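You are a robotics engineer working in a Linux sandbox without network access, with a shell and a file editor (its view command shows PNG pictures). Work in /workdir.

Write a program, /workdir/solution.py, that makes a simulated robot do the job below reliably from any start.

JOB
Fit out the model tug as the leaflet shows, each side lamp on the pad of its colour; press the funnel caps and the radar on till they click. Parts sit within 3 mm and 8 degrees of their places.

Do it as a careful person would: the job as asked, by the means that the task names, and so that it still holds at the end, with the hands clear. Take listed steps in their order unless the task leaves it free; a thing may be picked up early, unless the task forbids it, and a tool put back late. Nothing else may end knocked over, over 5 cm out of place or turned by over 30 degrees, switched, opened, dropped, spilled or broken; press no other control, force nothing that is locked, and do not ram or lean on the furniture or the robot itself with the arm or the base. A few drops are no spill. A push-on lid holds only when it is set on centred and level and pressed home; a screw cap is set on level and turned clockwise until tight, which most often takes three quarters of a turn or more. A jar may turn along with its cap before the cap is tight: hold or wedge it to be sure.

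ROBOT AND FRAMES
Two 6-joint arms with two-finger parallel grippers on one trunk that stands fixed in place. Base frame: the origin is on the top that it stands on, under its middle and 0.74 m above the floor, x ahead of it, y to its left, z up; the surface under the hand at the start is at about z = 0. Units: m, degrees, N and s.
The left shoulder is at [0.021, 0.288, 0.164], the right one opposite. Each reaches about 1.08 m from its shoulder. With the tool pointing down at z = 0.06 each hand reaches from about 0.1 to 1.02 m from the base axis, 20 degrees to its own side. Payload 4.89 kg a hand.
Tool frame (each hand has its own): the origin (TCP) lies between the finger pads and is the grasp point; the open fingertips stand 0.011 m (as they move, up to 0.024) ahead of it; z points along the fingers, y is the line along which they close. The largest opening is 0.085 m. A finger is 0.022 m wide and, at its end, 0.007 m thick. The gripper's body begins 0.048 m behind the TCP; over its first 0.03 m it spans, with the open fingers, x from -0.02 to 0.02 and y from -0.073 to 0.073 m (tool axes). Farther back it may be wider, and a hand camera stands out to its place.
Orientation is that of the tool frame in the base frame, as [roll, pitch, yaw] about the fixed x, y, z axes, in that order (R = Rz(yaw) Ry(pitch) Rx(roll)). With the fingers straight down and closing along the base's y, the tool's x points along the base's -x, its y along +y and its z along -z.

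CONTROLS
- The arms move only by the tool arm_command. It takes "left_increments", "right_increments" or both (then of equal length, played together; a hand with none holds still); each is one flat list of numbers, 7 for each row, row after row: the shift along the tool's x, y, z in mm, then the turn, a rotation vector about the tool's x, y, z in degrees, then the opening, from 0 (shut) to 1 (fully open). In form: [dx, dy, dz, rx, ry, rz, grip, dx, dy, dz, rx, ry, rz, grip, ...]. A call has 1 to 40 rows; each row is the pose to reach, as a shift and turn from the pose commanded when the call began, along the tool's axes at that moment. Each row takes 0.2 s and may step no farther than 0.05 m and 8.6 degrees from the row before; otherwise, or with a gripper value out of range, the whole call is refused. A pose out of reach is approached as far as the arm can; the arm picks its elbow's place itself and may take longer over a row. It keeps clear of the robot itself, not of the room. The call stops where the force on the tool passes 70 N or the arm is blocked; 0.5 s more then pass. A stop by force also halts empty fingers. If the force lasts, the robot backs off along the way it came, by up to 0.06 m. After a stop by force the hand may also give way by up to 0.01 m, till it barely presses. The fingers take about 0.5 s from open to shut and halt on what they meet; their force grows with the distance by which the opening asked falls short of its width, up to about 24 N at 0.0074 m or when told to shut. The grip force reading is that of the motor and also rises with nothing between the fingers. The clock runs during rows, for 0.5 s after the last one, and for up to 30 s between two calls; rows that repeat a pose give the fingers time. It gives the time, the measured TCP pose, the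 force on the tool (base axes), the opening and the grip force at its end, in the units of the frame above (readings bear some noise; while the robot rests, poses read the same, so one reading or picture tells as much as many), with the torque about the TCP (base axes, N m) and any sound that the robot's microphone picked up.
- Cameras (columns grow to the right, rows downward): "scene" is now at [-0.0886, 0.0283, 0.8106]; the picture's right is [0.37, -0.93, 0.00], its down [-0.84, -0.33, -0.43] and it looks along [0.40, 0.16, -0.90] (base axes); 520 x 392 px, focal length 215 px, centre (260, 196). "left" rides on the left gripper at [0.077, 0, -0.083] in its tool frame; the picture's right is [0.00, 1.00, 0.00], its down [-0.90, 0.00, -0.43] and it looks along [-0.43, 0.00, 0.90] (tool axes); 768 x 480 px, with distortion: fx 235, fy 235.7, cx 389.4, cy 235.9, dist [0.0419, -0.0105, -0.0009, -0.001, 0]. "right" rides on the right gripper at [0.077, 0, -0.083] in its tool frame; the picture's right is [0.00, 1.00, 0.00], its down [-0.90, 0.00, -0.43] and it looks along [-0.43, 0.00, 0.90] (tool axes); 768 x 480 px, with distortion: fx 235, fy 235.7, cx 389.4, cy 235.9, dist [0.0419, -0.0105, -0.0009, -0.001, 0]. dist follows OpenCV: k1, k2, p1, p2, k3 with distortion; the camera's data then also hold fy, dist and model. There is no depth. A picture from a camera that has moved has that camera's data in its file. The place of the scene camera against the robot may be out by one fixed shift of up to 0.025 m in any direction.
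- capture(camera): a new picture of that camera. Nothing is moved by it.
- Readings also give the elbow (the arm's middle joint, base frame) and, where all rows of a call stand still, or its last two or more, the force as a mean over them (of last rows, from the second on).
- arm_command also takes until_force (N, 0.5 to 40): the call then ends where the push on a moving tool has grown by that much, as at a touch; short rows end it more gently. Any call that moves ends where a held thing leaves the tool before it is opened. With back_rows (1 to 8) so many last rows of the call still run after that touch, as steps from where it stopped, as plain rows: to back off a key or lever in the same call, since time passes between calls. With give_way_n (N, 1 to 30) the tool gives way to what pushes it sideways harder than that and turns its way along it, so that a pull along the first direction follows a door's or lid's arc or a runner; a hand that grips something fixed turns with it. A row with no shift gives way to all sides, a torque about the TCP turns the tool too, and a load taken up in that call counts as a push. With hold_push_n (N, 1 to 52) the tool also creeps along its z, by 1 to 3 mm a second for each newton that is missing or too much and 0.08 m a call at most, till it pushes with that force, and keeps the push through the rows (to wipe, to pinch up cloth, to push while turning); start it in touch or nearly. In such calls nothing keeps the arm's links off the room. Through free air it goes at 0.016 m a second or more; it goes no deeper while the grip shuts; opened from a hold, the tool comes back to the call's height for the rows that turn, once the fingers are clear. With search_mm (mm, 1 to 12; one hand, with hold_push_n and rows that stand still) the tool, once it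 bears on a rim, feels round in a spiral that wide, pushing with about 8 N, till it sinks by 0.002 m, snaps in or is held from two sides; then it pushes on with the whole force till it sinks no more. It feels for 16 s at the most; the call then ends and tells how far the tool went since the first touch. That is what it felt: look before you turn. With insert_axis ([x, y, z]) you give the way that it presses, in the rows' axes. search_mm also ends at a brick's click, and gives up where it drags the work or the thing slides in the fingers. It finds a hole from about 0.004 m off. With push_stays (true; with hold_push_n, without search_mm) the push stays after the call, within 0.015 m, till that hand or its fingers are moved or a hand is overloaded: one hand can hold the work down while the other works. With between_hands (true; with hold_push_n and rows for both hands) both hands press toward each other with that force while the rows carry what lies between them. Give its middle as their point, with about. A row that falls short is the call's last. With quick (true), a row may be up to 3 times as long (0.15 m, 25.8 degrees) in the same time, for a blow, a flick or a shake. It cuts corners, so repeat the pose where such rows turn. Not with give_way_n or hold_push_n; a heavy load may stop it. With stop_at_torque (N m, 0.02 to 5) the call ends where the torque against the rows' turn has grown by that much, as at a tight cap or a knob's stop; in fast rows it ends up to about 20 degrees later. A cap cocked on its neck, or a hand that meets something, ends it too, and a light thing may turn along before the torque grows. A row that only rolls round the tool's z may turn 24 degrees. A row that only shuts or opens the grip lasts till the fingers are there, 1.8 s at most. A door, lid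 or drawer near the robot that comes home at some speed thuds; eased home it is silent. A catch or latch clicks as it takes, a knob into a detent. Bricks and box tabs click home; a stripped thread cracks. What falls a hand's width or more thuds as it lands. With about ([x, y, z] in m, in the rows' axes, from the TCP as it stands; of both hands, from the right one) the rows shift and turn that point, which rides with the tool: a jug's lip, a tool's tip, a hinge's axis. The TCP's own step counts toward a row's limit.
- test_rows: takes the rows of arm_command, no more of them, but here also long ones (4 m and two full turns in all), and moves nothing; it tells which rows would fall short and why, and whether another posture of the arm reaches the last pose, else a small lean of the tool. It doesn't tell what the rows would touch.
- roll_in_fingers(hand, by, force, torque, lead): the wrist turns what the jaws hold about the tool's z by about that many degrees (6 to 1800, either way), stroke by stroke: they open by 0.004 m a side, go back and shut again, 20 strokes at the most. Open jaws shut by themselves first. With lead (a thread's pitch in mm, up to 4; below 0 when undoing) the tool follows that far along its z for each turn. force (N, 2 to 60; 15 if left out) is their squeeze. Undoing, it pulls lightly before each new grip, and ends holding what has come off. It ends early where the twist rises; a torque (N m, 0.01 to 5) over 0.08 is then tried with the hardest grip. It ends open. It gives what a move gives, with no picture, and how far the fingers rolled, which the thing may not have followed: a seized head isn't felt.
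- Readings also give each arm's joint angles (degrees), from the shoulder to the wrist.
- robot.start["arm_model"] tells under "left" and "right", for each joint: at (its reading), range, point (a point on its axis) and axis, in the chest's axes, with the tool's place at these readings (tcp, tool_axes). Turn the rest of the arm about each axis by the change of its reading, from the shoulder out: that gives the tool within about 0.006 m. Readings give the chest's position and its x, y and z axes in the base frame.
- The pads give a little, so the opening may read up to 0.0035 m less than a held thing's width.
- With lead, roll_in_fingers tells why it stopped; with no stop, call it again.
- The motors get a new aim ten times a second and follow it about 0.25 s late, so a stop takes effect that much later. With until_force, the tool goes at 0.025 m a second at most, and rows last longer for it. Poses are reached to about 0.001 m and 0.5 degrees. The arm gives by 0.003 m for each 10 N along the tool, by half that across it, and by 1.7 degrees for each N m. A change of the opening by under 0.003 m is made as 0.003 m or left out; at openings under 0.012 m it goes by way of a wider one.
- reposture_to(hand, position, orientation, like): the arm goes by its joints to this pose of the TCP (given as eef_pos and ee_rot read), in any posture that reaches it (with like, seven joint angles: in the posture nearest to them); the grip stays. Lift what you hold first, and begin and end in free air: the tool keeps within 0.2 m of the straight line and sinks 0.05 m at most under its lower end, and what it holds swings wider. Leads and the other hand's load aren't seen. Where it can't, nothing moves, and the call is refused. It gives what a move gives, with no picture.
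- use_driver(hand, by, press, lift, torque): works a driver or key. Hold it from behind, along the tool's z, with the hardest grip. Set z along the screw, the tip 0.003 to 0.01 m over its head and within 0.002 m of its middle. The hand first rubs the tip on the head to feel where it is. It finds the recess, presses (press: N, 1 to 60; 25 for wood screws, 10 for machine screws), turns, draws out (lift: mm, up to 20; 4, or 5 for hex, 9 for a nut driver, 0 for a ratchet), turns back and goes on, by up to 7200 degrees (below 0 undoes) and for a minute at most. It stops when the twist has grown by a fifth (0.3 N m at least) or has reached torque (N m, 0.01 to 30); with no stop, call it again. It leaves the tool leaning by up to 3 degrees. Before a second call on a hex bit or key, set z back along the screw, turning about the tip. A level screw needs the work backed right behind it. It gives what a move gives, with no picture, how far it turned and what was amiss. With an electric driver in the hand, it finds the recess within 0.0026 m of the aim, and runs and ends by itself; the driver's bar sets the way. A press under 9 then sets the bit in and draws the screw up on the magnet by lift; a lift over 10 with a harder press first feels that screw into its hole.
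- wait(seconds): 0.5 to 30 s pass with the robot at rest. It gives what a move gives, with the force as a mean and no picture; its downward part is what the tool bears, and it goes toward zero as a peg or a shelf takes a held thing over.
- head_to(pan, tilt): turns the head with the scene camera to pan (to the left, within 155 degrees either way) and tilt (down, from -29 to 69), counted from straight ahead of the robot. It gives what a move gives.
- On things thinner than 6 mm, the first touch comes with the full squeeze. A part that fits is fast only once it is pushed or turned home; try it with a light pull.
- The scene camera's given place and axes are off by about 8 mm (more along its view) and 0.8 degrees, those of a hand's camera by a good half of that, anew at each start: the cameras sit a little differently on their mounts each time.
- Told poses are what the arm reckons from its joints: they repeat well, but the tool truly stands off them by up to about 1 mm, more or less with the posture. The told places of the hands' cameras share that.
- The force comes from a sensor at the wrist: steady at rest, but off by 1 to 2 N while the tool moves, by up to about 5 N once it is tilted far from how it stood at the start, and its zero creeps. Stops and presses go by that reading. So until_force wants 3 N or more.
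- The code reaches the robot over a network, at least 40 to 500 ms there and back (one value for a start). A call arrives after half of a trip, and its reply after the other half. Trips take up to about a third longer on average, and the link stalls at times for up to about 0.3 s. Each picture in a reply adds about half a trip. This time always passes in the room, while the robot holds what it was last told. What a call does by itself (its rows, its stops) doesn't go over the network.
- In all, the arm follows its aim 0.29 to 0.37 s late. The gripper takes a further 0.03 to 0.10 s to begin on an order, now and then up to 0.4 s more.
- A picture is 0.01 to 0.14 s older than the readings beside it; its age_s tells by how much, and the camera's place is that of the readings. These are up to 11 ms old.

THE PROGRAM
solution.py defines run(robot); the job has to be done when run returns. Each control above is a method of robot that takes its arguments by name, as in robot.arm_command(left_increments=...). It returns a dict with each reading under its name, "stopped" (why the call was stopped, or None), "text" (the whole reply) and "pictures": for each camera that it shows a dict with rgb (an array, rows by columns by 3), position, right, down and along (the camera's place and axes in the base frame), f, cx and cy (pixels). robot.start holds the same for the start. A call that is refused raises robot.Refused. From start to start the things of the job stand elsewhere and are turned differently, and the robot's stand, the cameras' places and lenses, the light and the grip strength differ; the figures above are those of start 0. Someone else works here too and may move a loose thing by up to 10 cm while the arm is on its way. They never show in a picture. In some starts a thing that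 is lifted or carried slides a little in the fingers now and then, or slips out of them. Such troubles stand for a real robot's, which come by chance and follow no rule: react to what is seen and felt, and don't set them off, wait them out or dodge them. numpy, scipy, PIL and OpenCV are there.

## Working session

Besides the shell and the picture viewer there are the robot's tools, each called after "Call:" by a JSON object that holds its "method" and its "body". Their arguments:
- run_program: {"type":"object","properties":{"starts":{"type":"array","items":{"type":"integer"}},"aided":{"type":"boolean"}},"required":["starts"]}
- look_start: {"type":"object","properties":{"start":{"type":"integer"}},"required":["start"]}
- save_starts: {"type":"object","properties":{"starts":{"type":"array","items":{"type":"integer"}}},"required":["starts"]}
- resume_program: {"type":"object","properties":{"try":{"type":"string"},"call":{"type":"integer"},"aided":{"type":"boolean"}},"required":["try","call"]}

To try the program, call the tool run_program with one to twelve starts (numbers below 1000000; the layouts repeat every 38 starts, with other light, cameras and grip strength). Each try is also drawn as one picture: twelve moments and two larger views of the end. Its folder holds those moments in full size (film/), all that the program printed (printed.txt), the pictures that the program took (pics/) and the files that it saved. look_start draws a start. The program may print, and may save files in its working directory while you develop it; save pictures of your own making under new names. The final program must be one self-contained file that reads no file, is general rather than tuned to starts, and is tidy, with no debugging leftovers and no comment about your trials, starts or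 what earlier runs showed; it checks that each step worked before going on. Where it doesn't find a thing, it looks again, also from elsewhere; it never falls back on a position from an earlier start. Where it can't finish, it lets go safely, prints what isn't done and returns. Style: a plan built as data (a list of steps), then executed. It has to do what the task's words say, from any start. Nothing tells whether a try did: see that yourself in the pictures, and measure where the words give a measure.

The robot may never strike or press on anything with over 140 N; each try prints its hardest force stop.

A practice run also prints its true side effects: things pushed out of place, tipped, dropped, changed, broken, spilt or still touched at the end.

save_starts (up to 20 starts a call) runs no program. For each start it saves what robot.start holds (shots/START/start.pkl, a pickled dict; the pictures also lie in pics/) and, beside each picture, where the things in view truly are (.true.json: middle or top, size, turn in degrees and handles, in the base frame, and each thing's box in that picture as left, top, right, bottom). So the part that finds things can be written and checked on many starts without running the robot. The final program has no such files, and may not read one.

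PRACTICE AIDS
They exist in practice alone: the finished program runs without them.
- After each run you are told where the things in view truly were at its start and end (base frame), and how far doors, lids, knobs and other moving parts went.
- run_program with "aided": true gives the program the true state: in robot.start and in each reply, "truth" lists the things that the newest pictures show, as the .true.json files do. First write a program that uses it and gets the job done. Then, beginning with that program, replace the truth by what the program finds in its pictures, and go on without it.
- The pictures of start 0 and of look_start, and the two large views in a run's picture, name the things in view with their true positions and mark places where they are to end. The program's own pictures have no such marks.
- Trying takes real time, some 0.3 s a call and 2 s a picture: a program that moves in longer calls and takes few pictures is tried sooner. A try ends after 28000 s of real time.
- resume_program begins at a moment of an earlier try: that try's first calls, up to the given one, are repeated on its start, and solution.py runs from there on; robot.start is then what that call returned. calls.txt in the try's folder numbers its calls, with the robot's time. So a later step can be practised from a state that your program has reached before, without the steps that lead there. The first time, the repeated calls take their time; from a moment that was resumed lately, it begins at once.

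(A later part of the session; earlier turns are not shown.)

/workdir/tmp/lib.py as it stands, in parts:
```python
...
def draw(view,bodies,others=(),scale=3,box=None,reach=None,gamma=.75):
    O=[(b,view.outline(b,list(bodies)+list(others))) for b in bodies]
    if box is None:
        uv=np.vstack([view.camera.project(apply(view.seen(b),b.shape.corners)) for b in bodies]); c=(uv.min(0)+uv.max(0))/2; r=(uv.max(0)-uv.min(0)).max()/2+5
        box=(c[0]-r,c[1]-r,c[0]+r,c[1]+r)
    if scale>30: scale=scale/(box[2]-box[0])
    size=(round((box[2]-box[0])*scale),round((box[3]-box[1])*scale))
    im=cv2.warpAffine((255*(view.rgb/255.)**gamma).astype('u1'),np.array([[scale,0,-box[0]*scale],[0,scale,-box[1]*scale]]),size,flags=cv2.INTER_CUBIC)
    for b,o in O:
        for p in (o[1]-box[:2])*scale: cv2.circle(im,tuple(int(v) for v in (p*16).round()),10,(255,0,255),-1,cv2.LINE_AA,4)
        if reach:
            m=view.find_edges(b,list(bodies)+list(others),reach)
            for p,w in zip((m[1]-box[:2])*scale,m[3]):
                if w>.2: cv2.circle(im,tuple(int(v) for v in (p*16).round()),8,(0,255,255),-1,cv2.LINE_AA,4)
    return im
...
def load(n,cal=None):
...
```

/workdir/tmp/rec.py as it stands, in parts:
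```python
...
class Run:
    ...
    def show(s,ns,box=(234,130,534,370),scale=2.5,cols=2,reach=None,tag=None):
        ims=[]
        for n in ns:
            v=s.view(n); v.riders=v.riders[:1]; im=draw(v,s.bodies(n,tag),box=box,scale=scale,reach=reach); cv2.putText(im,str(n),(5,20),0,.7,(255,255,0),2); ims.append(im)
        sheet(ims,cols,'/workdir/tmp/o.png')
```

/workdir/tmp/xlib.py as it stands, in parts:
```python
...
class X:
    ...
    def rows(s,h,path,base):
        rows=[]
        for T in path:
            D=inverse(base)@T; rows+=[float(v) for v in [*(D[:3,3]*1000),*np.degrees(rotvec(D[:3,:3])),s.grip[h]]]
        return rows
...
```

View /workdir/runs/013_start53/film.png

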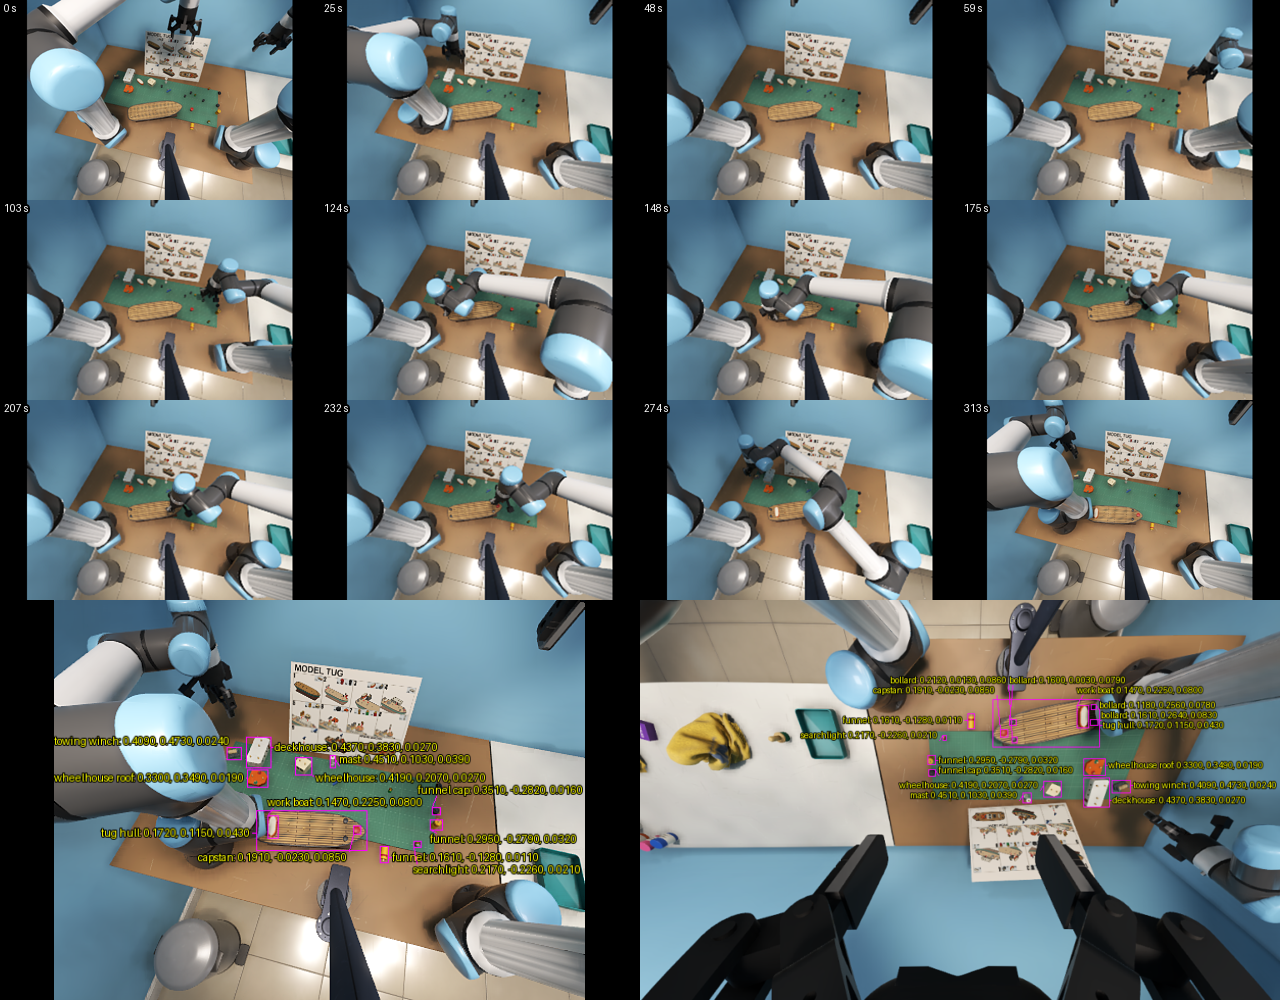

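```bash
cd /workdir && export OMP_NUM_THREADS=1 && cat > tmp/t.py <<'E'
exec(open('/workdir/tmp/rec.py').read())
R=Run('013_start53')
print(len(R.calls), list(R.states))
E
python3 tmp/t.py; sed -n 150,172p runs/013_start53/calls.txt | cut -c1-300; grep -n "REPLY" runs/013_start53/log.txt | head -2 | cut -c1-900; ls runs/013_start53/film; for s in 0 42 44; do echo == $s; tail -n 25 runs/013_start$s/log.txt | cut -c1-400; done
```

```text
152 [0, 1, 2, 3, 4, 5, 6]
150 270.4 s arm_command
151 270.6 s capture
152 274.2 s arm_command
153 274.4 s capture
154 279.1 s arm_command
155 279.3 s capture
156 284.3 s arm_command
157 286.3 s arm_command
158 291.3 s arm_command
159 293.2 s arm_command
160 294.6 s arm_command
161 296.6 s arm_command
162 298.0 s arm_command
163 300.0 s arm_command
164 301.4 s arm_command
165 303.3 s arm_command
166 304.8 s arm_command
167 306.5 s arm_command
168 308.5 s arm_command
169 310.5 s arm_command
170 312.9 s arm_command
94:158 291s REPLY stopped in row 20 (left hand): the arm was blocked (upper arm on something outside); the commanded pose is now the measured one ["left joints allow a turn about the tool's z of: [90.0, -250.0]", 'the left upper arm leant on something, up to 78 N', 'hardest press of base, trunk or arm so far: 62 N', 'stops so far: 1', 'stopped in row 20 (left hand): the arm was blocked (upper arm on something outside); the commanded pose is now the measured one']
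96:160 295s REPLY stopped in row 4 (left hand): the arm was blocked (upper arm on something outside); the commanded pose is now the measured one ["left joints allow a turn about the tool's z of: [100.0, -250.0]", 'the left upper arm leant on something, up to 84 N', 'hardest press of base, trunk or arm so far: 62 N', 'stops so far: 2', 'stopped in row 4 (left hand): the arm was blocked (upper arm on something outside); the commanded pose is now the measured one']
00_0s.png
01_25s.png
02_48s.png
03_59s.png
04_103s.png
05_124s.png
06_148s.png
07_175s.png
08_207s.png
09_232s.png
10_274s.png
11_313s.png
== 0
208 386s at grasp [-1.1 0.0 0.5 0.1 0.3 -0.3] [0.1 0.3 -0.4]
209 387s width 41.90 42.00 [0.2 0.2 -0.3]
210 387s held 0.14 [0.4 -0.2 -0.1] [-0.7 -1.9 0.1]
213 392s hull 0.31 [-0.1 -0.1 -0.4] [-0.0 -0.2 -0.2]
213 392s held 0.17 [0.1 -0.0 -0.2] [-0.0 -0.9 0.6]
215 394s hull 0.24 [-0.9 -0.3 -0.5] [0.0 -0.0 -0.0]
215 394s held 0.17 [0.0 -0.0 -0.0] [0.4 0.5 -0.1]
216 395s lined up [-0.2 -0.0 11.8] [-0.1 0.2 0.2 0.3 -0.1 -0.4]
217 399s lowered True [0.7 0.1 1.1] [0.2 -0.5 0.6] False
220 402s hull 0.24 [0.7 -0.1 0.6] [0.3 -0.1 0.1]
220 402s check 0.53
220 402s STEP 7 deckhouse cpu 45.09 MB 247
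220 402s move Step(part='deckhouse', seat=(22, 0, 66), click=False) aside left at [191. 487.  26.] w53 tilt9 lean24>33 sure=False
227 420s inspect deckhouse 1.21 [0.3 0.7 -0.3 -0.2 0.2 0.1] 8.68
227 420s move Step(part='deckhouse', seat=(22, 0, 66), click=False) aside left at [192. 487.  26.] w53 tilt9 lean24>33 sure=True
232 438s confirm 0.89 [-0.8 -0.4 -0.4 -0.6 0.0 0.0]
234 444s at grasp [0.1 0.2 0.1 -0.1 0.1 -0.4] [-0.7 -0.5 0.3]
235 445s width 51.80 53.15 [-0.3 -0.5 0.3]
236 445s held 0.28 [0.3 -0.4 -0.1] [1.4 -0.8 1.3]
237 447s REPLY stopped in row 6 (left hand): the held thing left the tool; the commanded pose is now the measured one ["left joints allow a turn about the tool's z of: [70.0, -270.0]", 'stopped in row 6 (left hand): the held thing left the tool; the commanded pose is now the measured one']
278 512s hull 0.18 [-0.2 -0.5 -0.5] [0.0 0.3 -0.0]
278 512s survey 63.66 missing [] hull [264.6 105.2 45.1] -89.94 0.15 
278 512s move Step(part='deckhouse', seat=(22, 0, 66), click=False) aside right at [171. 501.  23.] w56 tilt9 lean24>28 sure=False
288 551s inspect deckhouse 1.17 [-0.8 0.1 -0.2 -0.1 -0.1 -0.0] 8.51
288 551s move Step(part='deckhouse', seat=(22, 0, 66), click=False) aside right at [171. 501.  23.] w51 tilt9 lean24>30 sure=True
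== 42
425 779s move Step(part='funnel cap', seat=(-16, -15, 133.5), click=True) final left at [ 218. -219.   15.] w23 tilt0 lean0>0 sure=True
427 783s confirm 0.89 [-0.4 0.0 0.5 -0.0 -0.1 0.3]
429 787s at grasp [-0.5 0.3 -0.3 0.1 0.1 -0.0] [-0.2 -0.6 0.4]
430 788s width 22.80 22.80 [0.0 -0.5 0.6]
431 788s held 0.23 [-0.6 -0.1 0.0] [-0.3 -1.5 0.0]
434 793s hull 0.22 [-0.2 -0.5 0.3] [-0.2 -0.1 0.0]
434 793s held 0.14 [-0.4 0.1 0.9] [-0.1 1.5 0.0]
436 795s hull 0.22 [0.1 0.3 -0.2] [-0.1 0.1 0.0]
436 795s held 0.13 [-0.0 0.0 -0.4] [-0.0 -1.4 0.0]
437 797s lined up [-0.8 0.8 11.8] [-1.0 0.5 0.2 -0.1 0.1 -0.0]
438 798s lined up [-0.2 -0.3 10.8] [-0.5 0.7 0.2 -0.1 0.1 -0.0]
439 801s lowered True [0.2 0.8 1.2] [0.4 0.9 1.3] False
440 805s pressed 20 [0.1 1.0 -8.0] [-0.3 5.3 17.8] False
441 810s pressed 32 [0.2 1.4 -22.1] [-1.3 4.8 25.0] False
483 875s hull 0.18 [-0.0 0.4 -0.1] [0.2 0.0 0.0]
483 875s survey 82.56 missing ['funnel cap'] hull [265.2 54.9 45.3] -89.98 0.39 
522 944s hull 0.20 [0.0 0.1 0.0] [0.0 -0.0 0.0]
522 944s survey 92.00 missing ['funnel cap'] hull [265.3 54.9 45.3] -89.98 0.42 
561 1015s hull 0.18 [0.0 -0.1 0.0] [-0.0 -0.0 -0.1]
561 1015s survey 100.98 missing ['funnel cap'] hull [265.2 54.9 45.3] -90.04 0.40 
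600 1084s hull 0.18 [-0.1 0.1 -0.1] [0.0 0.0 0.0]
600 1084s survey 110.07 missing ['funnel cap'] hull [265.3 54.9 45.2] -89.99 0.42 
639 1154s hull 0.17 [0.1 -0.2 -0.0] [-0.1 0.0 0.0]
639 1154s survey 119.12 missing ['funnel cap'] hull [265.1 54.8 45.2] -89.98 0.36 
640 1167s STEP 19  cpu 119.15 MB 252
== 44
271 477s hull 0.27 [-0.3 0.1 0.4] [0.1 0.1 0.0]
271 477s held 0.25 [0.0 -0.0 -0.1] [0.0 -0.2 0.0]
273 479s hull 0.25 [0.3 -0.1 -0.1] [-0.3 -0.0 -0.0]
273 479s held 0.24 [-0.1 0.1 0.1] [-0.2 0.2 -0.1]
274 480s lined up [-0.0 0.3 12.5] [-0.3 -0.2 -0.6 -0.1 0.2 -0.2]
275 484s lowered True [-0.4 0.0 -0.2] [0.6 0.4 0.5] False
278 487s hull 0.27 [-0.0 -0.0 0.2] [0.3 0.1 -0.0]
278 487s check 0.93
278 487s STEP 9 funnel cpu 41.51 MB 247
278 487s move Step(part='funnel', seat=(-16, -15, 93.8), click=False) final right at [ 227. -177.   32.] w22 tilt0 lean0>3 sure=True
280 490s confirm 1.13 [-0.2 -0.4 -0.0 0.0 0.0 -0.2]
282 494s at grasp [-0.0 -0.6 -0.5 0.2 -0.2 0.1] [1.3 0.0 -0.3]
283 496s width 22.10 22.00 [1.6 0.2 -0.4]
284 496s held 0.17 [-0.4 0.0 -0.0] [0.1 -0.3 0.0]
287 500s hull 0.26 [0.1 -0.1 -0.2] [-0.0 0.0 0.1]
287 500s held 0.17 [0.0 -0.1 -0.0] [0.3 -0.0 0.0]
289 502s hull 0.22 [0.1 -0.1 0.1] [-0.2 -0.1 -0.0]
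289 502s held 0.13 [-0.2 0.0 0.1] [-0.1 -0.4 0.0]
290 503s lined up [-0.4 0.4 12.1] [-0.0 -0.4 -0.1 0.3 -0.1 -0.1]
291 504s lined up [-0.2 0.3 11.0] [0.0 -0.7 0.0 0.3 -0.1 -0.1]
292 508s lowered True [-0.6 -0.0 -1.1] [0.4 1.0 0.8] False
295 512s hull 0.25 [-0.4 -0.1 -0.3] [0.2 -0.0 -0.0]
295 512s check 0.78
295 512s STEP 10 wheelhouse cpu 42.21 MB 247
295 512s move Step(part='wheelhouse', seat=(51, 0, 93.8), click=False) final left at [225. 459.  24.] w46 tilt14 lean28>24 sure=False
```

```bash
cd /workdir && export OMP_NUM_THREADS=1 && cat > tmp/t.py <<'E'
exec(open('/workdir/tmp/rec.py').read())
R=Run('013_start42')
for n in list(range(415,422))+list(range(437,446)):
    c=R.calls[n]; r=c[2]
    if c[0]=='capture': continue
    h=[k for k in c[1] if 'incr' in k][0].split('_')[0]
    print(n,c[0],{k:v for k,v in c[1].items() if 'incr' not in k},len(c[1][h+'_increments'])//7,np.array(c[1][h+'_increments'][-7:]),r[h+'_eef_pos'],r[h+'_contact_force'],r[h+'_grip_width'],r[h+'_grip_force'],[l for l in r['text'].split('\n') if not l.startswith(('left_','right_','chest','head','clock','left joints','right joints'))])
E
python3 tmp/t.py; grep -v "held\|hull\|lined" runs/013_start42/log.txt | cut -c1-200 | head -100
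```

```text
416 arm_command {} 5 [ 0.6   0.63 36.94 -0.04 -2.48  0.06  0.  ] [0.2781, 0.073, 0.1851] [-0.4, -0.6, 0.3] 0.0228 33.5 []
418 arm_command {} 2 [ 1.11  0.01  4.61  0.04 -1.53  0.02  0.  ] [0.2767, 0.0743, 0.1809] [-0.4, -0.5, -0.1] 0.0228 33.3 []
419 arm_command {} 2 [-0.99  0.1   1.04  0.    0.    0.    0.  ] [0.2783, 0.0728, 0.1798] [-0.6, -0.2, 0.3] 0.0228 33.5 []
420 arm_command {'until_force': 8} 16 [ 0.6   0.15 15.07  0.    0.    0.    0.  ] [0.2787, 0.0724, 0.169] [-0.4, -0.3, 1.3] 0.0228 33.8 ["stopped in row 16 (left hand): the force on the tool changed by as much as was asked; the commanded pose now lies on the row's line, as far along as the tool got"]
421 arm_command {'until_force': 20} 17 [ 0.59  0.13 15.99  0.    0.    0.    0.  ] [0.2785, 0.0719, 0.1661] [-0.7, -0.6, 3.3] 0.0224 33.2 ["stopped in row 13 (left hand): the force on the tool changed by as much as was asked; the commanded pose now lies on the row's line, as far along as the tool got"]
437 arm_command {} 2 [-0.88 -0.06  5.67 -0.04  1.5  -0.03  0.  ] [0.2504, 0.0713, 0.1801] [-0.4, -1.1, 0.1] 0.0228 33.6 []
438 arm_command {} 2 [ 0.71 -0.47  1.02  0.    0.    0.    0.  ] [0.2492, 0.0713, 0.1791] [-0.3, -0.9, 0.1] 0.0228 33.8 []
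439 arm_command {'until_force': 8} 15 [-0.41  0.08 14.75  0.    0.    0.    0.  ] [0.25, 0.0704, 0.1695] [0.1, 0.0, 1.4] 0.0228 33.9 ["stopped in row 14 (left hand): the force on the tool changed by as much as was asked; the commanded pose now lies on the row's line, as far along as the tool got"]
440 arm_command {'until_force': 20} 17 [-0.46  0.06 15.99  0.    0.    0.    0.  ] [0.2501, 0.0704, 0.1603] [-0.6, 4.4, 17.9] 0.0224 33.6 ['heard: snap']
441 arm_command {'until_force': 32} 17 [-0.4   0.03 15.99  0.    0.    0.    0.  ] [0.2505, 0.0701, 0.1462] [-1.6, 3.9, 25.1] 0.022 33.9 []
442 arm_command {} 2 [0.   0.   0.   0.   0.   0.   0.34] [0.2504, 0.0702, 0.1463] [-0.6, 0.1, 0.3] 0.0293 0.1 []
443 arm_command {} 6 [  1.15  -0.1  -54.99   0.     0.     0.     0.34] [0.2493, 0.0711, 0.1922] [0.0, -0.5, -0.1] 0.0293 0.1 []
444 arm_command {} 5 [  1.57  -0.31 -59.98   0.     0.     0.     0.34] [0.2493, 0.0708, 0.2527] [-0.6, 0.3, -0.2] 0.0293 0.1 []
445 arm_command {} 5 [ 19.15  18.47  82.31   1.21   8.41 -14.96   1.  ] [0.2337, 0.0941, 0.17] [0.0, -0.3, -0.1] 0.0851 0.1 []
45 74s STEP 0 bollard cpu 28.75 MB 247
45 74s move Step(part='bollard', seat=(-148, 22, 66), click=False) final right at [ 505. -252.   10.] w16 tilt0 lean0>0 sure=True
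47 103s confirm 1.16 [0.2 0.1 0.0 -0.0 -0.0 0.1]
49 107s at grasp [-0.4 -0.3 -0.1 0.1 -0.0 0.0] [-0.2 -0.3 0.6]
50 109s width 15.60 15.80 [0.2 -0.4 0.5]
59 124s lowered True [-0.2 -0.1 0.9] [0.4 -1.2 0.3] False
62 127s check 0.78
62 127s STEP 1 bollard cpu 29.30 MB 247
62 127s move Step(part='bollard', seat=(-148, -22, 66), click=False) final right at [362. -80.  18.] w16 tilt0 lean0>0 sure=True
64 130s confirm 1.24 [-0.1 -0.1 0.0 -0.0 0.0 0.0]
66 135s at grasp [-1.1 -0.2 -0.8 0.4 -0.1 -0.1] [0.2 -1.1 0.6]
67 136s width 15.60 15.80 [0.0 -0.6 2.0]
76 149s lowered True [0.3 0.1 0.7] [-0.1 0.2 0.5] False
79 152s check 0.93
79 152s STEP 2 bollard cpu 29.84 MB 247
79 152s move Step(part='bollard', seat=(108, 27, 66), click=False) final right at [448. -35.  18.] w16 tilt0 lean0>0 sure=True
81 155s confirm 1.28 [-0.1 0.0 0.0 -0.0 -0.0 -0.1]
83 159s at grasp [0.0 -0.1 0.1 0.2 0.0 0.2] [0.1 -0.3 1.1]
84 160s width 15.60 15.80 [0.0 -0.5 1.1]
92 171s lowered True [0.1 -0.3 0.6] [0.3 0.1 0.7] False
95 174s check 0.88
95 174s STEP 3 bollard cpu 30.41 MB 247
95 174s move Step(part='bollard', seat=(108, -27, 66), click=False) aside left at [ 486. -296.    8.] w16 tilt69 lean7>62 sure=False
101 186s inspect bollard 1.02 [-0.2 -1.9 -0.1 -10.3 13.8 85.8] 84.83
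101 186s move Step(part='bollard', seat=(108, -27, 66), click=False) aside right at [ 486. -296.    7.] w16 tilt85 lean0>5 sure=True
104 194s confirm 1.16 [0.1 -0.0 -0.1 -0.0 -0.2 0.0]
106 199s at grasp [-0.0 0.0 0.5 0.3 0.3 0.0] [-1.0 -0.3 1.1]
107 200s width 16.00 15.87 [-0.7 -0.7 2.0]
115 214s move Step(part='bollard', seat=(108, -27, 66), click=False) aside right at [ 434. -264.   16.] w16 tilt90 lean35>55 sure=False
121 224s inspect bollard 1.14 [1.6 0.4 -0.3 -2.3 -4.6 68.7] 85.38
121 224s move Step(part='bollard', seat=(108, -27, 66), click=False) aside right at [ 434. -264.   15.] w16 tilt85 lean50>35 sure=True
124 232s confirm 1.19 [0.1 -0.1 -0.1 -0.4 -0.3 -0.2]
126 237s at grasp [-0.1 -0.1 0.1 -0.1 0.0 -0.2] [1.6 -1.7 2.0]
127 238s width 16.00 15.80 [1.5 -2.3 2.7]
136 254s move Step(part='bollard', seat=(108, -27, 66), click=False) final right at [ 434. -263.   18.] w16 tilt0 lean0>0 sure=True
138 256s confirm 1.41 [0.2 -0.4 -0.3 -0.2 -0.0 0.1]
140 260s at grasp [0.1 -0.9 0.5 -0.2 0.1 0.3] [0.4 -0.6 1.2]
141 262s width 15.60 15.80 [0.0 -0.8 1.6]
150 274s lowered True [0.2 -0.0 0.6] [0.8 -0.5 0.3] False
153 278s check 0.97
153 278s STEP 4 capstan cpu 36.57 MB 247
153 278s move Step(part='capstan', seat=(140, 0, 66), click=False) aside right at [ 329. -349.    9.] w22 tilt85 lean50>35 sure=False
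159 289s inspect capstan 1.16 [1.1 0.1 -0.0 0.3 -0.8 -14.3] 85.39
159 289s move Step(part='capstan', seat=(140, 0, 66), click=False) aside right at [ 329. -349.   10.] w22 tilt85 lean50>35 sure=True
161 294s confirm 1.09 [0.0 -0.1 -0.0 -0.1 0.2 0.8]
163 298s at grasp [0.6 1.3 -0.7 0.4 0.0 0.1] [-1.8 1.0 0.4]
164 300s width 21.70 22.00 [-1.6 0.3 0.0]
173 316s move Step(part='capstan', seat=(140, 0, 66), click=False) final right at [ 435. -264.   20.] w22 tilt0 lean0>0 sure=True
175 319s confirm 1.43 [-0.1 -0.0 0.0 -0.2 0.1 0.0]
177 324s at grasp [-0.0 0.3 -0.3 0.0 -0.2 0.1] [-0.2 -0.4 0.4]
178 325s width 21.70 22.00 [-0.1 -0.5 1.0]
187 337s lowered True [-0.2 -0.3 0.1] [-0.2 0.1 0.3] False
190 340s check 1.27
190 340s STEP 5 work boat cpu 38.87 MB 247
190 340s move Step(part='work boat', seat=(-112, 0, 66), click=False) final right at [354. 191.  17.] w24 tilt0 lean25>25 sure=False
197 356s inspect work boat 0 None None
236 417s move Step(part='work boat', seat=(-112, 0, 66), click=False) aside left at [369. 116.  17.] w66 tilt0 lean0>0 sure=False
242 444s inspect work boat 0.93 [-0.4 -0.5 0.4 -2.1 -1.4 -179.7] 1.92
242 444s move Step(part='work boat', seat=(-112, 0, 66), click=False) aside left at [369. 117.  17.] w66 tilt2 lean0>2 sure=True
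244 449s confirm 0.97 [-0.0 0.3 -0.5 -0.8 1.8 -0.1]
246 453s at grasp [0.7 0.3 0.1 -0.1 0.1 0.1] [-0.6 -0.1 0.5]
247 455s width 66.10 66.14 [-0.6 0.2 0.2]
255 468s move Step(part='work boat', seat=(-112, 0, 66), click=False) final left at [394.  17.  18.] w24 tilt0 lean0>0 sure=True
257 471s confirm 0.91 [0.1 0.0 -0.9 -0.1 -0.4 0.3]
259 476s at grasp [0.3 -0.5 -0.2 -0.0 0.1 0.2] [-0.5 0.0 0.9]
260 477s width 23.90 24.00 [-1.0 0.1 1.1]
269 491s lowered True [0.1 0.6 3.0] [0.7 0.0 -0.8] False
270 493s pressed 14 [0.0 0.1 1.1] [1.4 -0.2 0.0] False
273 496s check 1.00
273 496s STEP 6 winch cpu 63.54 MB 247
273 496s move Step(part='winch', seat=(-66, 0, 66), click=False) final right at [222. 401.  24.] w28 tilt1 lean1>0 sure=True
277 510s confirm 0.85 [-0.2 -0.1 0.1 0.5 -0.2 -0.0]
279 514s at grasp [-0.2 -1.1 -0.2 -0.2 -0.1 0.3] [0.1 -0.7 0.8]
280 516s width 28.10 28.00 [0.1 -0.8 0.7]
290 530s lowered True [0.3 -0.2 12.2] [0.2 -0.9 -0.8] False
295 535s lowered True [0.1 0.4 11.2] [-1.7 -0.1 -1.6] False
299 545s check 0.74
299 545s STEP 7 deckhouse cpu 64.69 MB 247
299 545s move Step(part='deckhouse', seat=(22, 0, 66), click=False) final right at [189. 318.  25.] w58 tilt7 lean5>12 sure=False
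306 558s inspect deckhouse 1.19 [-0.6 -0.2 0.2 -0.6 -0.0 -0.1] 6.86
306 558s move Step(part='deckhouse', seat=(22, 0, 66), click=False) final right at [188. 318.  26.] w58 tilt7 lean5>12 sure=True
309 566s confirm 1.32 [0.1 0.0 -0.0 0.0 0.0 -0.0]
311 571s at grasp [0.1 0.4 -0.2 0.1 -0.2 -0.2] [-0.1 -0.2 1.0]
312 573s width 58.10 58.00 [0.0 -0.6 1.1]
321 587s lowered True [0.4 -0.4 0.8] [0.1 0.0 1.1] False
324 590s check 1.37
324 590s STEP 8 funnel cpu 66.26 MB 247
324 590s move Step(part='funnel', seat=(-16, 15, 93.8), click=False) final right at [127. -18.  23.] w22 tilt0 lean12>12 sure=True
327 598s confirm 1.11 [-0.0 -0.1 0.6 -0.1 0.1 -0.2]
329 603s at grasp [-0.5 -0.6 0.8 0.2 -0.1 -0.1] [-0.4 -0.2 0.9]
330 604s width 22.00 22.00 [-0.3 -0.8 0.5]
339 618s lowered True [0.4 0.2 -0.2] [-0.2 0.1 0.2] False
342 622s check 1.00
342 622s STEP 9 funnel cpu 67.16 MB 247
342 622s move Step(part='funnel', seat=(-16, -15, 93.8), click=False) aside right at [ 476. -365.   10.] w22 tilt90 lean35>55 sure=False
348 634s inspect funnel 1.07 [0.1 0.4 0.1 -0.1 0.5 -83.0] 90.11
348 634s move Step(part='funnel', seat=(-16, -15, 93.8), click=False) aside right at [ 476. -365.   10.] w22 tilt90 lean35>55 sure=True
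351 643s confirm 0.99 [-0.1 -0.2 -0.1 -0.3 0.0 -0.1]
353 648s at grasp [0.1 -1.0 1.1 -0.1 0.1 0.1] [-1.6 0.2 -0.1]
354 649s width 22.00 22.00 [-0.6 0.2 2.1]
```

View /workdir/runs/013_start42/film.png

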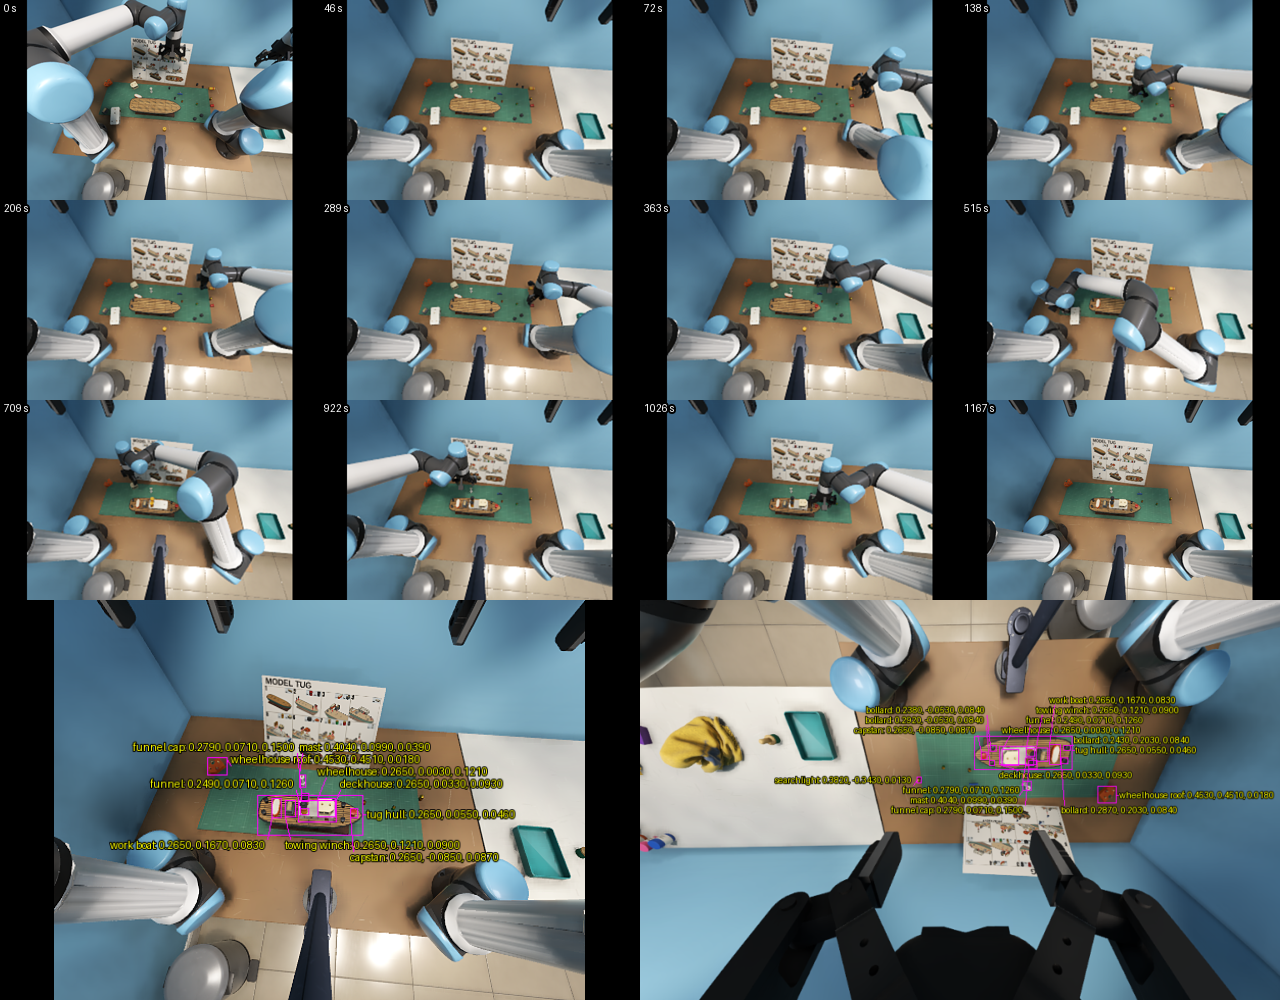

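```bash
cd /workdir && export OMP_NUM_THREADS=1 && cat > tmp/calls.py <<'E'
import pickle,sys,glob,numpy as np
np.set_printoptions(precision=2,suppress=True,linewidth=200)
calls=pickle.load(open(glob.glob(f'/workdir/runs/{sys.argv[1]}*')[0]+'/record.pkl','rb'))[0]
for n in range(int(sys.argv[2]),min(len(calls),int(sys.argv[3]))):
    c=calls[n]; r=c[2]
    if c[0]=='capture': print(n,'capture',c[1]); continue
    if isinstance(r,str): print(n,'REFUSED',r); continue
    h=([k for k in c[1] if 'incr' in k] or ['left'])[0].split('_')[0]; rows=c[1].get(h+'_increments',[])
    print(n,h[0],{k:v for k,v in c[1].items() if 'incr' not in k},len(rows)//7,np.array(rows[-7:]),r[h+'_eef_pos'],r[h+'_contact_force'],r[h+'_grip_width'],[l[:110] for l in r['text'].split('\n') if not l.startswith(('left_','right_','chest','head','clock','left joints','right joints'))], r[h+'_joint angles'] if len(sys.argv)>4 else '')
E
python3 tmp/calls.py 013_start42 420 426; python3 tmp/calls.py 013_start42 285 300;  grep -h "^29[0-9] \|^28[5-9] " runs/013_start42/log.txt | cut -c1-400; grep -c "heard" runs/013*/log.txt; python3 - <<'E'
import pickle
for s in (0,42,44,53):
    calls=pickle.load(open(f'/workdir/runs/013_start{s}/record.pkl','rb'))[0]
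    print(s,[(n,l) for n,c in enumerate(calls) if isinstance(c[2],dict) for l in c[2]['text'].split('\n') if 'heard' in l])
E
```

```text
420 l {'until_force': 8} 16 [ 0.6   0.15 15.07  0.    0.    0.    0.  ] [0.2787, 0.0724, 0.169] [-0.4, -0.3, 1.3] 0.0228 ['stopped in row 16 (left hand): the force on the tool changed by as much as was asked; the commanded pose now l'] 
421 l {'until_force': 20} 17 [ 0.59  0.13 15.99  0.    0.    0.    0.  ] [0.2785, 0.0719, 0.1661] [-0.7, -0.6, 3.3] 0.0224 ['stopped in row 13 (left hand): the force on the tool changed by as much as was asked; the commanded pose now l'] 
422 l {'until_force': 32} 17 [ 0.7   0.13 15.98  0.    0.    0.    0.  ] [0.279, 0.0722, 0.1652] [-0.3, 0.9, 0.7] 0.0224 ['heard: snap', 'stopped in row 16 (left hand): the force on the tool changed by as much as was asked; the commanded pose now l'] 
423 l {} 2 [0.   0.   0.   0.   0.   0.   0.35] [0.2791, 0.0721, 0.1657] [0.0, -0.1, 1.8] 0.0296 [] 
424 l {} 6 [ -2.97  -0.86 -54.91   0.     0.     0.     0.35] [0.2783, 0.0721, 0.2206] [-0.7, -0.4, 0.6] 0.0296 [] 
425 capture {'camera': 'left'}
285 capture {'camera': 'right'}
286 r {} 5 [ 0.88 -0.05 37.06  1.07  1.17  0.29  0.  ] [0.2637, 0.122, 0.1183] [0.3, -0.7, 0.7] 0.0281 [] 
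287 capture {'camera': 'right'}
288 r {} 2 [0.27 0.11 4.38 0.5  1.01 0.35 0.  ] [0.2628, 0.1222, 0.1136] [0.4, -0.6, 0.7] 0.0281 [] 
289 r {} 2 [-0.98 -1.08  1.    0.    0.    0.    0.  ] [0.2642, 0.1212, 0.1139] [-0.8, 0.2, 2.7] 0.0281 [] 
290 r {'until_force': 8} 17 [-0.44  0.38 16.15  0.    0.    0.    0.  ] [0.2642, 0.1211, 0.1139] [-0.6, -0.7, 1.9] 0.0281 ['stopped in row 5 (right hand): the force on the tool changed by as much as was asked; the commanded pose now l'] 
291 r {} 2 [ 0.02 -0.02 -0.84  0.    0.    0.    0.  ] [0.264, 0.121, 0.1147] [-0.6, -0.8, 0.4] 0.0281 [] 
292 capture {'camera': 'right'}
293 r {} 2 [ 0.25 -0.17 -0.27  0.17  2.67  0.1   0.  ] [0.2644, 0.121, 0.1146] [-0.3, 0.3, 0.6] 0.0281 [] 
294 r {} 2 [ 0.3  -0.22  1.03  0.    0.    0.    0.  ] [0.2638, 0.121, 0.1144] [1.5, 0.1, 3.1] 0.0281 [] 
295 r {'until_force': 8} 16 [-1.17  0.46 15.33  0.    0.    0.    0.  ] [0.2635, 0.1208, 0.1142] [-0.2, 0.0, 1.5] 0.0281 ['stopped in row 5 (right hand): the force on the tool changed by as much as was asked; the commanded pose now l'] 
296 r {'hold_push_n': 10, 'search_mm': 3, 'insert_axis': [np.float64(-0.0745990138424821), np.float64(0.021888819578634148), np.float64(0.9969733530597411)]} 2 [0. 0. 0. 0. 0. 0. 0.] [0.2664, 0.1214, 0.1039] [0.0, -0.7, 1.3] 0.0281 ['the right tool went since the first touch: [0.0027, 0.0004, -0.01]', 'stopped in row 2 (right hand): it sank and bears again, or is held from two sides; the commanded pose is now t'] 
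297 r {} 2 [0.   0.   0.   0.   0.   0.   0.41] [0.2664, 0.1214, 0.1038] [0.0, -0.6, 0.6] 0.0353 [] 
298 r {} 6 [  3.74  -0.77 -54.87   0.     0.     0.     0.41] [0.2665, 0.1211, 0.1589] [-0.3, -1.3, 0.4] 0.0353 [] 
299 capture {'camera': 'right'}
285 524s hull 0.26 [0.2 -0.3 -0.2] [-0.1 -0.1 -0.1]
285 524s held 0.09 [-0.7 -0.1 1.1] [-1.0 -1.1 -0.2]
287 526s hull 0.24 [-0.0 0.1 -0.1] [-0.0 0.1 0.0]
287 526s held 0.11 [-0.7 0.1 0.7] [-0.6 -1.0 -0.3]
288 528s lined up [1.4 1.2 11.9] [1.2 1.4 0.1 0.1 -0.1 0.1]
289 528s lined up [0.4 -0.2 12.2] [0.0 0.0 0.0 0.0 0.0 0.0]
290 530s lowered True [0.3 -0.2 12.2] [0.2 -0.9 -0.8] False
292 531s hull 0.23 [-0.1 -0.0 -0.1] [-0.1 -0.0 0.0]
292 531s held 0.14 [-0.7 0.0 1.2] [-0.3 -2.6 -0.2]
293 532s lined up [0.3 -0.5 11.6] [-0.5 0.1 0.4 -0.5 -0.1 -0.2]
294 534s lined up [0.3 0.1 11.4] [-0.2 0.3 -0.4 -0.5 -0.2 -0.2]
295 535s lowered True [0.1 0.4 11.2] [-1.7 -0.1 -1.6] False
296 542s REPLY stopped in row 2 (right hand): it sank and bears again, or is held from two sides; the commanded pose is now the measured one ["right joints allow a turn about the tool's z of: [120.0, -230.0]", 'the right tool went since the first touch: [0.0027, 0.0004, -0.01]', 'stopped in row 2 (right hand): it sank and bears again, or is held from two sides; the commanded pose is now the measur
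296 542s searched [0.9 -2.8 0.9] [-1.5 -0.8 -1.8] False ["right joints allow a turn about the tool's z of: [120.0, -230.0]", 'the right tool went since the first touch: [0.0027, 0.0004, -0.01]', 'stopped in row 2 (right hand): it sank and bears again, or is held from two sides; the commanded pose is now the measured one']
299 545s hull 0.27 [-0.3 0.3 -0.2] [0.3 -0.1 -0.0]
299 545s check 0.74
299 545s STEP 7 deckhouse cpu 64.69 MB 247
299 545s move Step(part='deckhouse', seat=(22, 0, 66), click=False) final right at [189. 318.  25.] w58 tilt7 lean5>12 sure=False
runs/013_start0/log.txt:0
runs/013_start42/log.txt:0
runs/013_start44/log.txt:0
runs/013_start53/log.txt:0
0 []
42 [(422, 'heard: snap'), (440, 'heard: snap')]
44 []
53 []
```

```bash
cd /workdir && export OMP_NUM_THREADS=1 && cat > tmp/t.py <<'E'
exec(open('/workdir/tmp/rec.py').read())
R=Run('013_start42')
print([(k[0],k[4][0][0]) for k in R.kept if k[1]=='held'])
R.show([281,285,287,292,313,318],box=(289,150,489,330),scale=3,cols=3,reach=2,tag='held')
E
python3 tmp/t.py
```

```text
[(51, 'bollard'), (54, 'bollard'), (56, 'bollard'), (68, 'bollard'), (71, 'bollard'), (73, 'bollard'), (85, 'bollard'), (88, 'bollard'), (90, 'bollard'), (108, 'bollard'), (111, 'bollard'), (128, 'bollard'), (132, 'bollard'), (142, 'bollard'), (145, 'bollard'), (147, 'bollard'), (165, 'capstan'), (169, 'capstan'), (179, 'capstan'), (182, 'capstan'), (184, 'capstan'), (248, 'work boat'), (251, 'work boat'), (261, 'work boat'), (264, 'work boat'), (266, 'work boat'), (281, 'winch'), (285, 'winch'), (287, 'winch'), (292, 'winch'), (313, 'deckhouse'), (316, 'deckhouse'), (318, 'deckhouse'), (331, 'funnel'), (334, 'funnel'), (336, 'funnel'), (355, 'funnel'), (359, 'funnel'), (369, 'funnel'), (372, 'funnel'), (374, 'funnel'), (392, 'wheelhouse'),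 (396, 'wheelhouse'), (398, 'wheelhouse'), (412, 'funnel cap'), (415, 'funnel cap'), (417, 'funnel cap'), (431, 'funnel cap'), (434, 'funnel cap'), (436, 'funnel cap')]Traceback (most recent call last):
  File "/workdir/tmp/t.py", line 4, in <module>
    R.show([281,285,287,292,313,318],box=(289,150,489,330),scale=3,cols=3,reach=2,tag='held')
    ~~~~~~^^^^^^^^^^^^^^^^^^^^^^^^^^^^^^^^^^^^^^^^^^^^^^^^^^^^^^^^^^^^^^^^^^^^^^^^^^^^^^^^^^^
  File "<string>", line 33, in show
  File "<string>", line 16, in draw
cv2.error: OpenCV(4.12.0) /io/opencv/modules/imgproc/src/imgwarp.cpp:2729: error: (-215:Assertion failed) (M0.type() == CV_32F || M0.type() == CV_64F) && M0.rows == 2 && M0.cols == 3 in function 'warpAffine'
```

View /workdir/tmp/o.png

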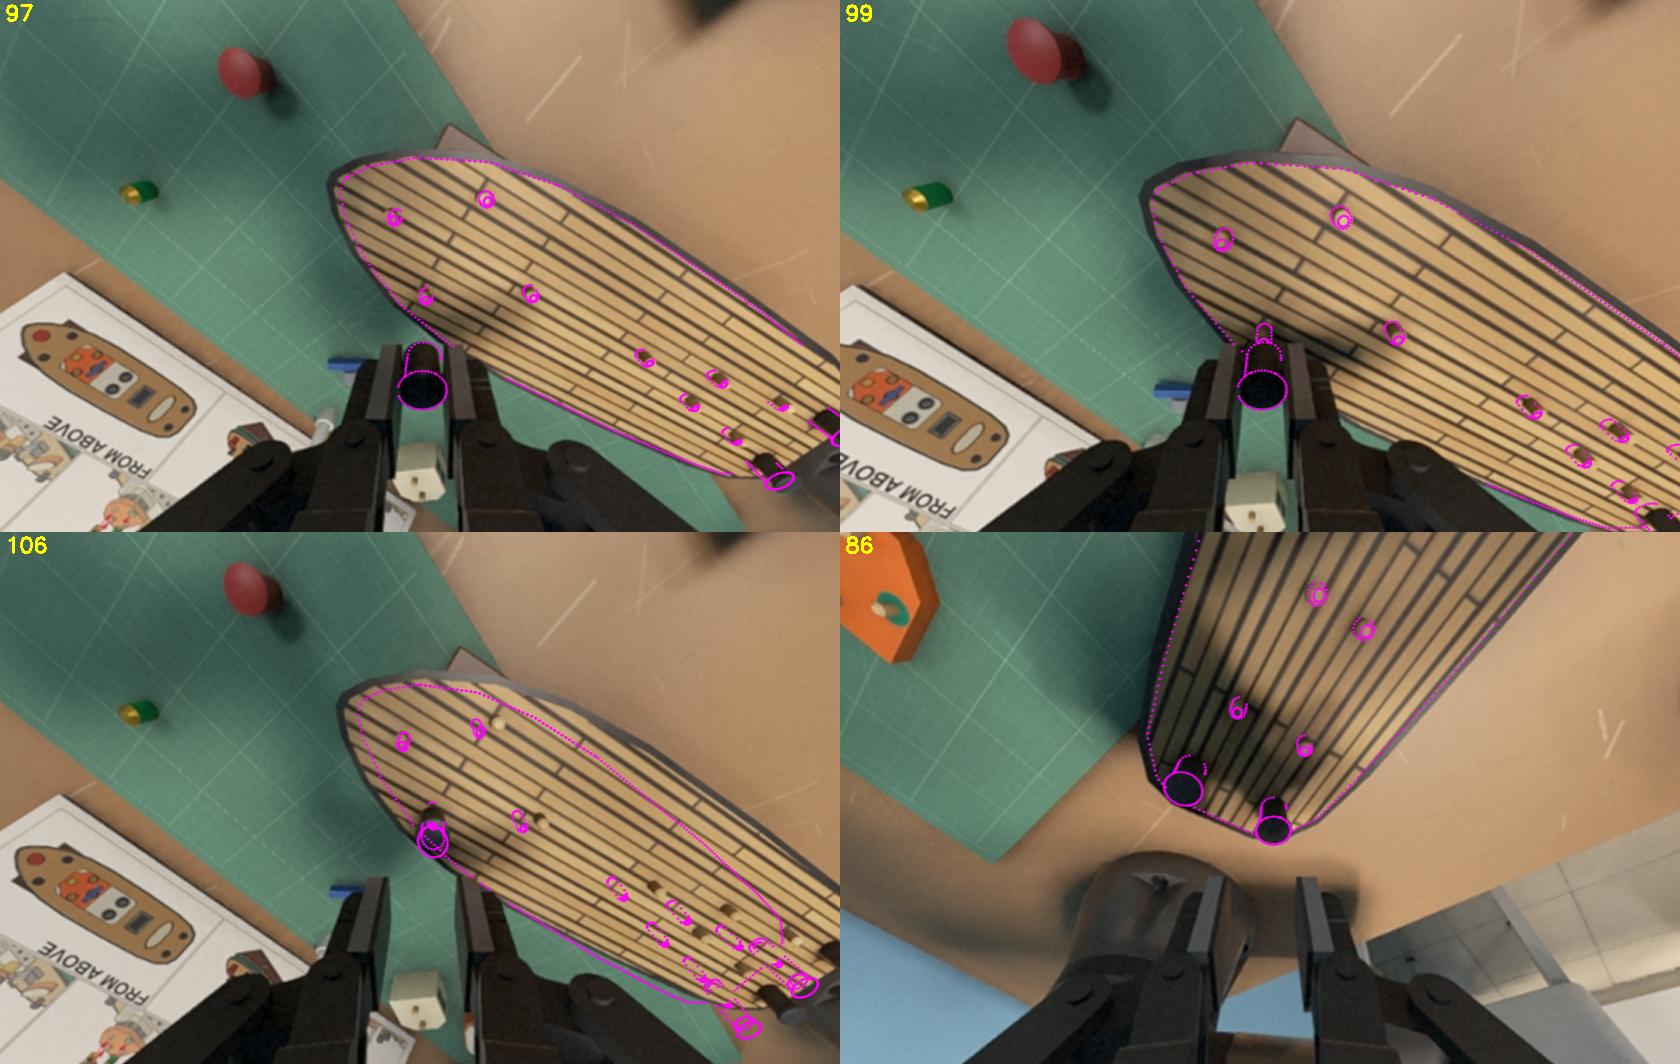

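```bash
cd /workdir && export OMP_NUM_THREADS=1 && sed -i 's/\[0,scale,-box\[1\]\*scale\]\])/[0,scale,-box[1]*scale]],float)/' tmp/lib.py && cat > tmp/t.py <<'E'
exec(open('/workdir/tmp/rec.py').read())
R=Run('013_start42')
R.show([281,285,292,313,318,417],box=(299,170,479,350),scale=3,cols=3,reach=2,tag='held')
E
python3 tmp/t.py
```

```text
(no output)
```

View /workdir/tmp/o.png

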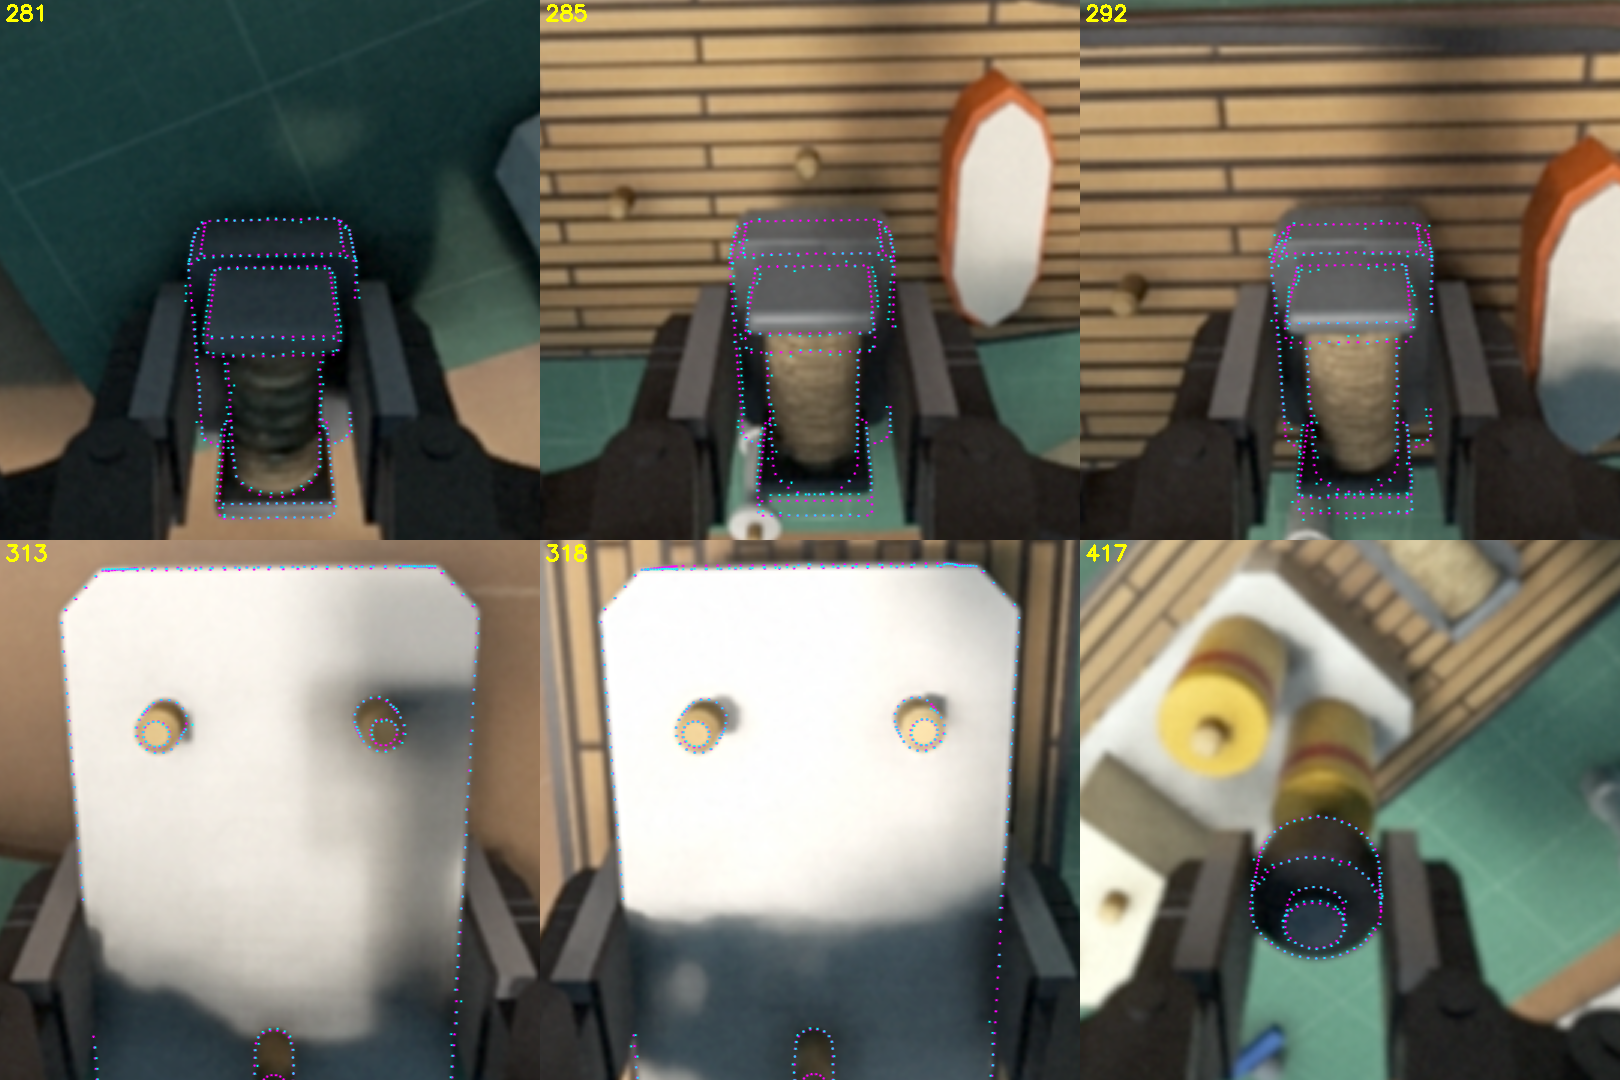

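```bash
cd /workdir && cp solution.py tmp/sol013.py && tail -n 4 runs/013_start0/calls.txt runs/013_start44/calls.txt && cat > solution.py <<'E'
def run(robot):
    print(robot.start["text"])
    print({k: v for k, v in robot.start.items() if "joint" in k or "eef" in k or "rot" in k})
E
```

```text
==> runs/013_start0/calls.txt <==
290 559.9 s arm_command
291 564.9 s arm_command
292 568.4 s arm_command
293 569.8 s arm_command

==> runs/013_start44/calls.txt <==
294 511.5 s arm_command
295 511.6 s capture
296 515.6 s arm_command
297 516.6 s arm_command
```

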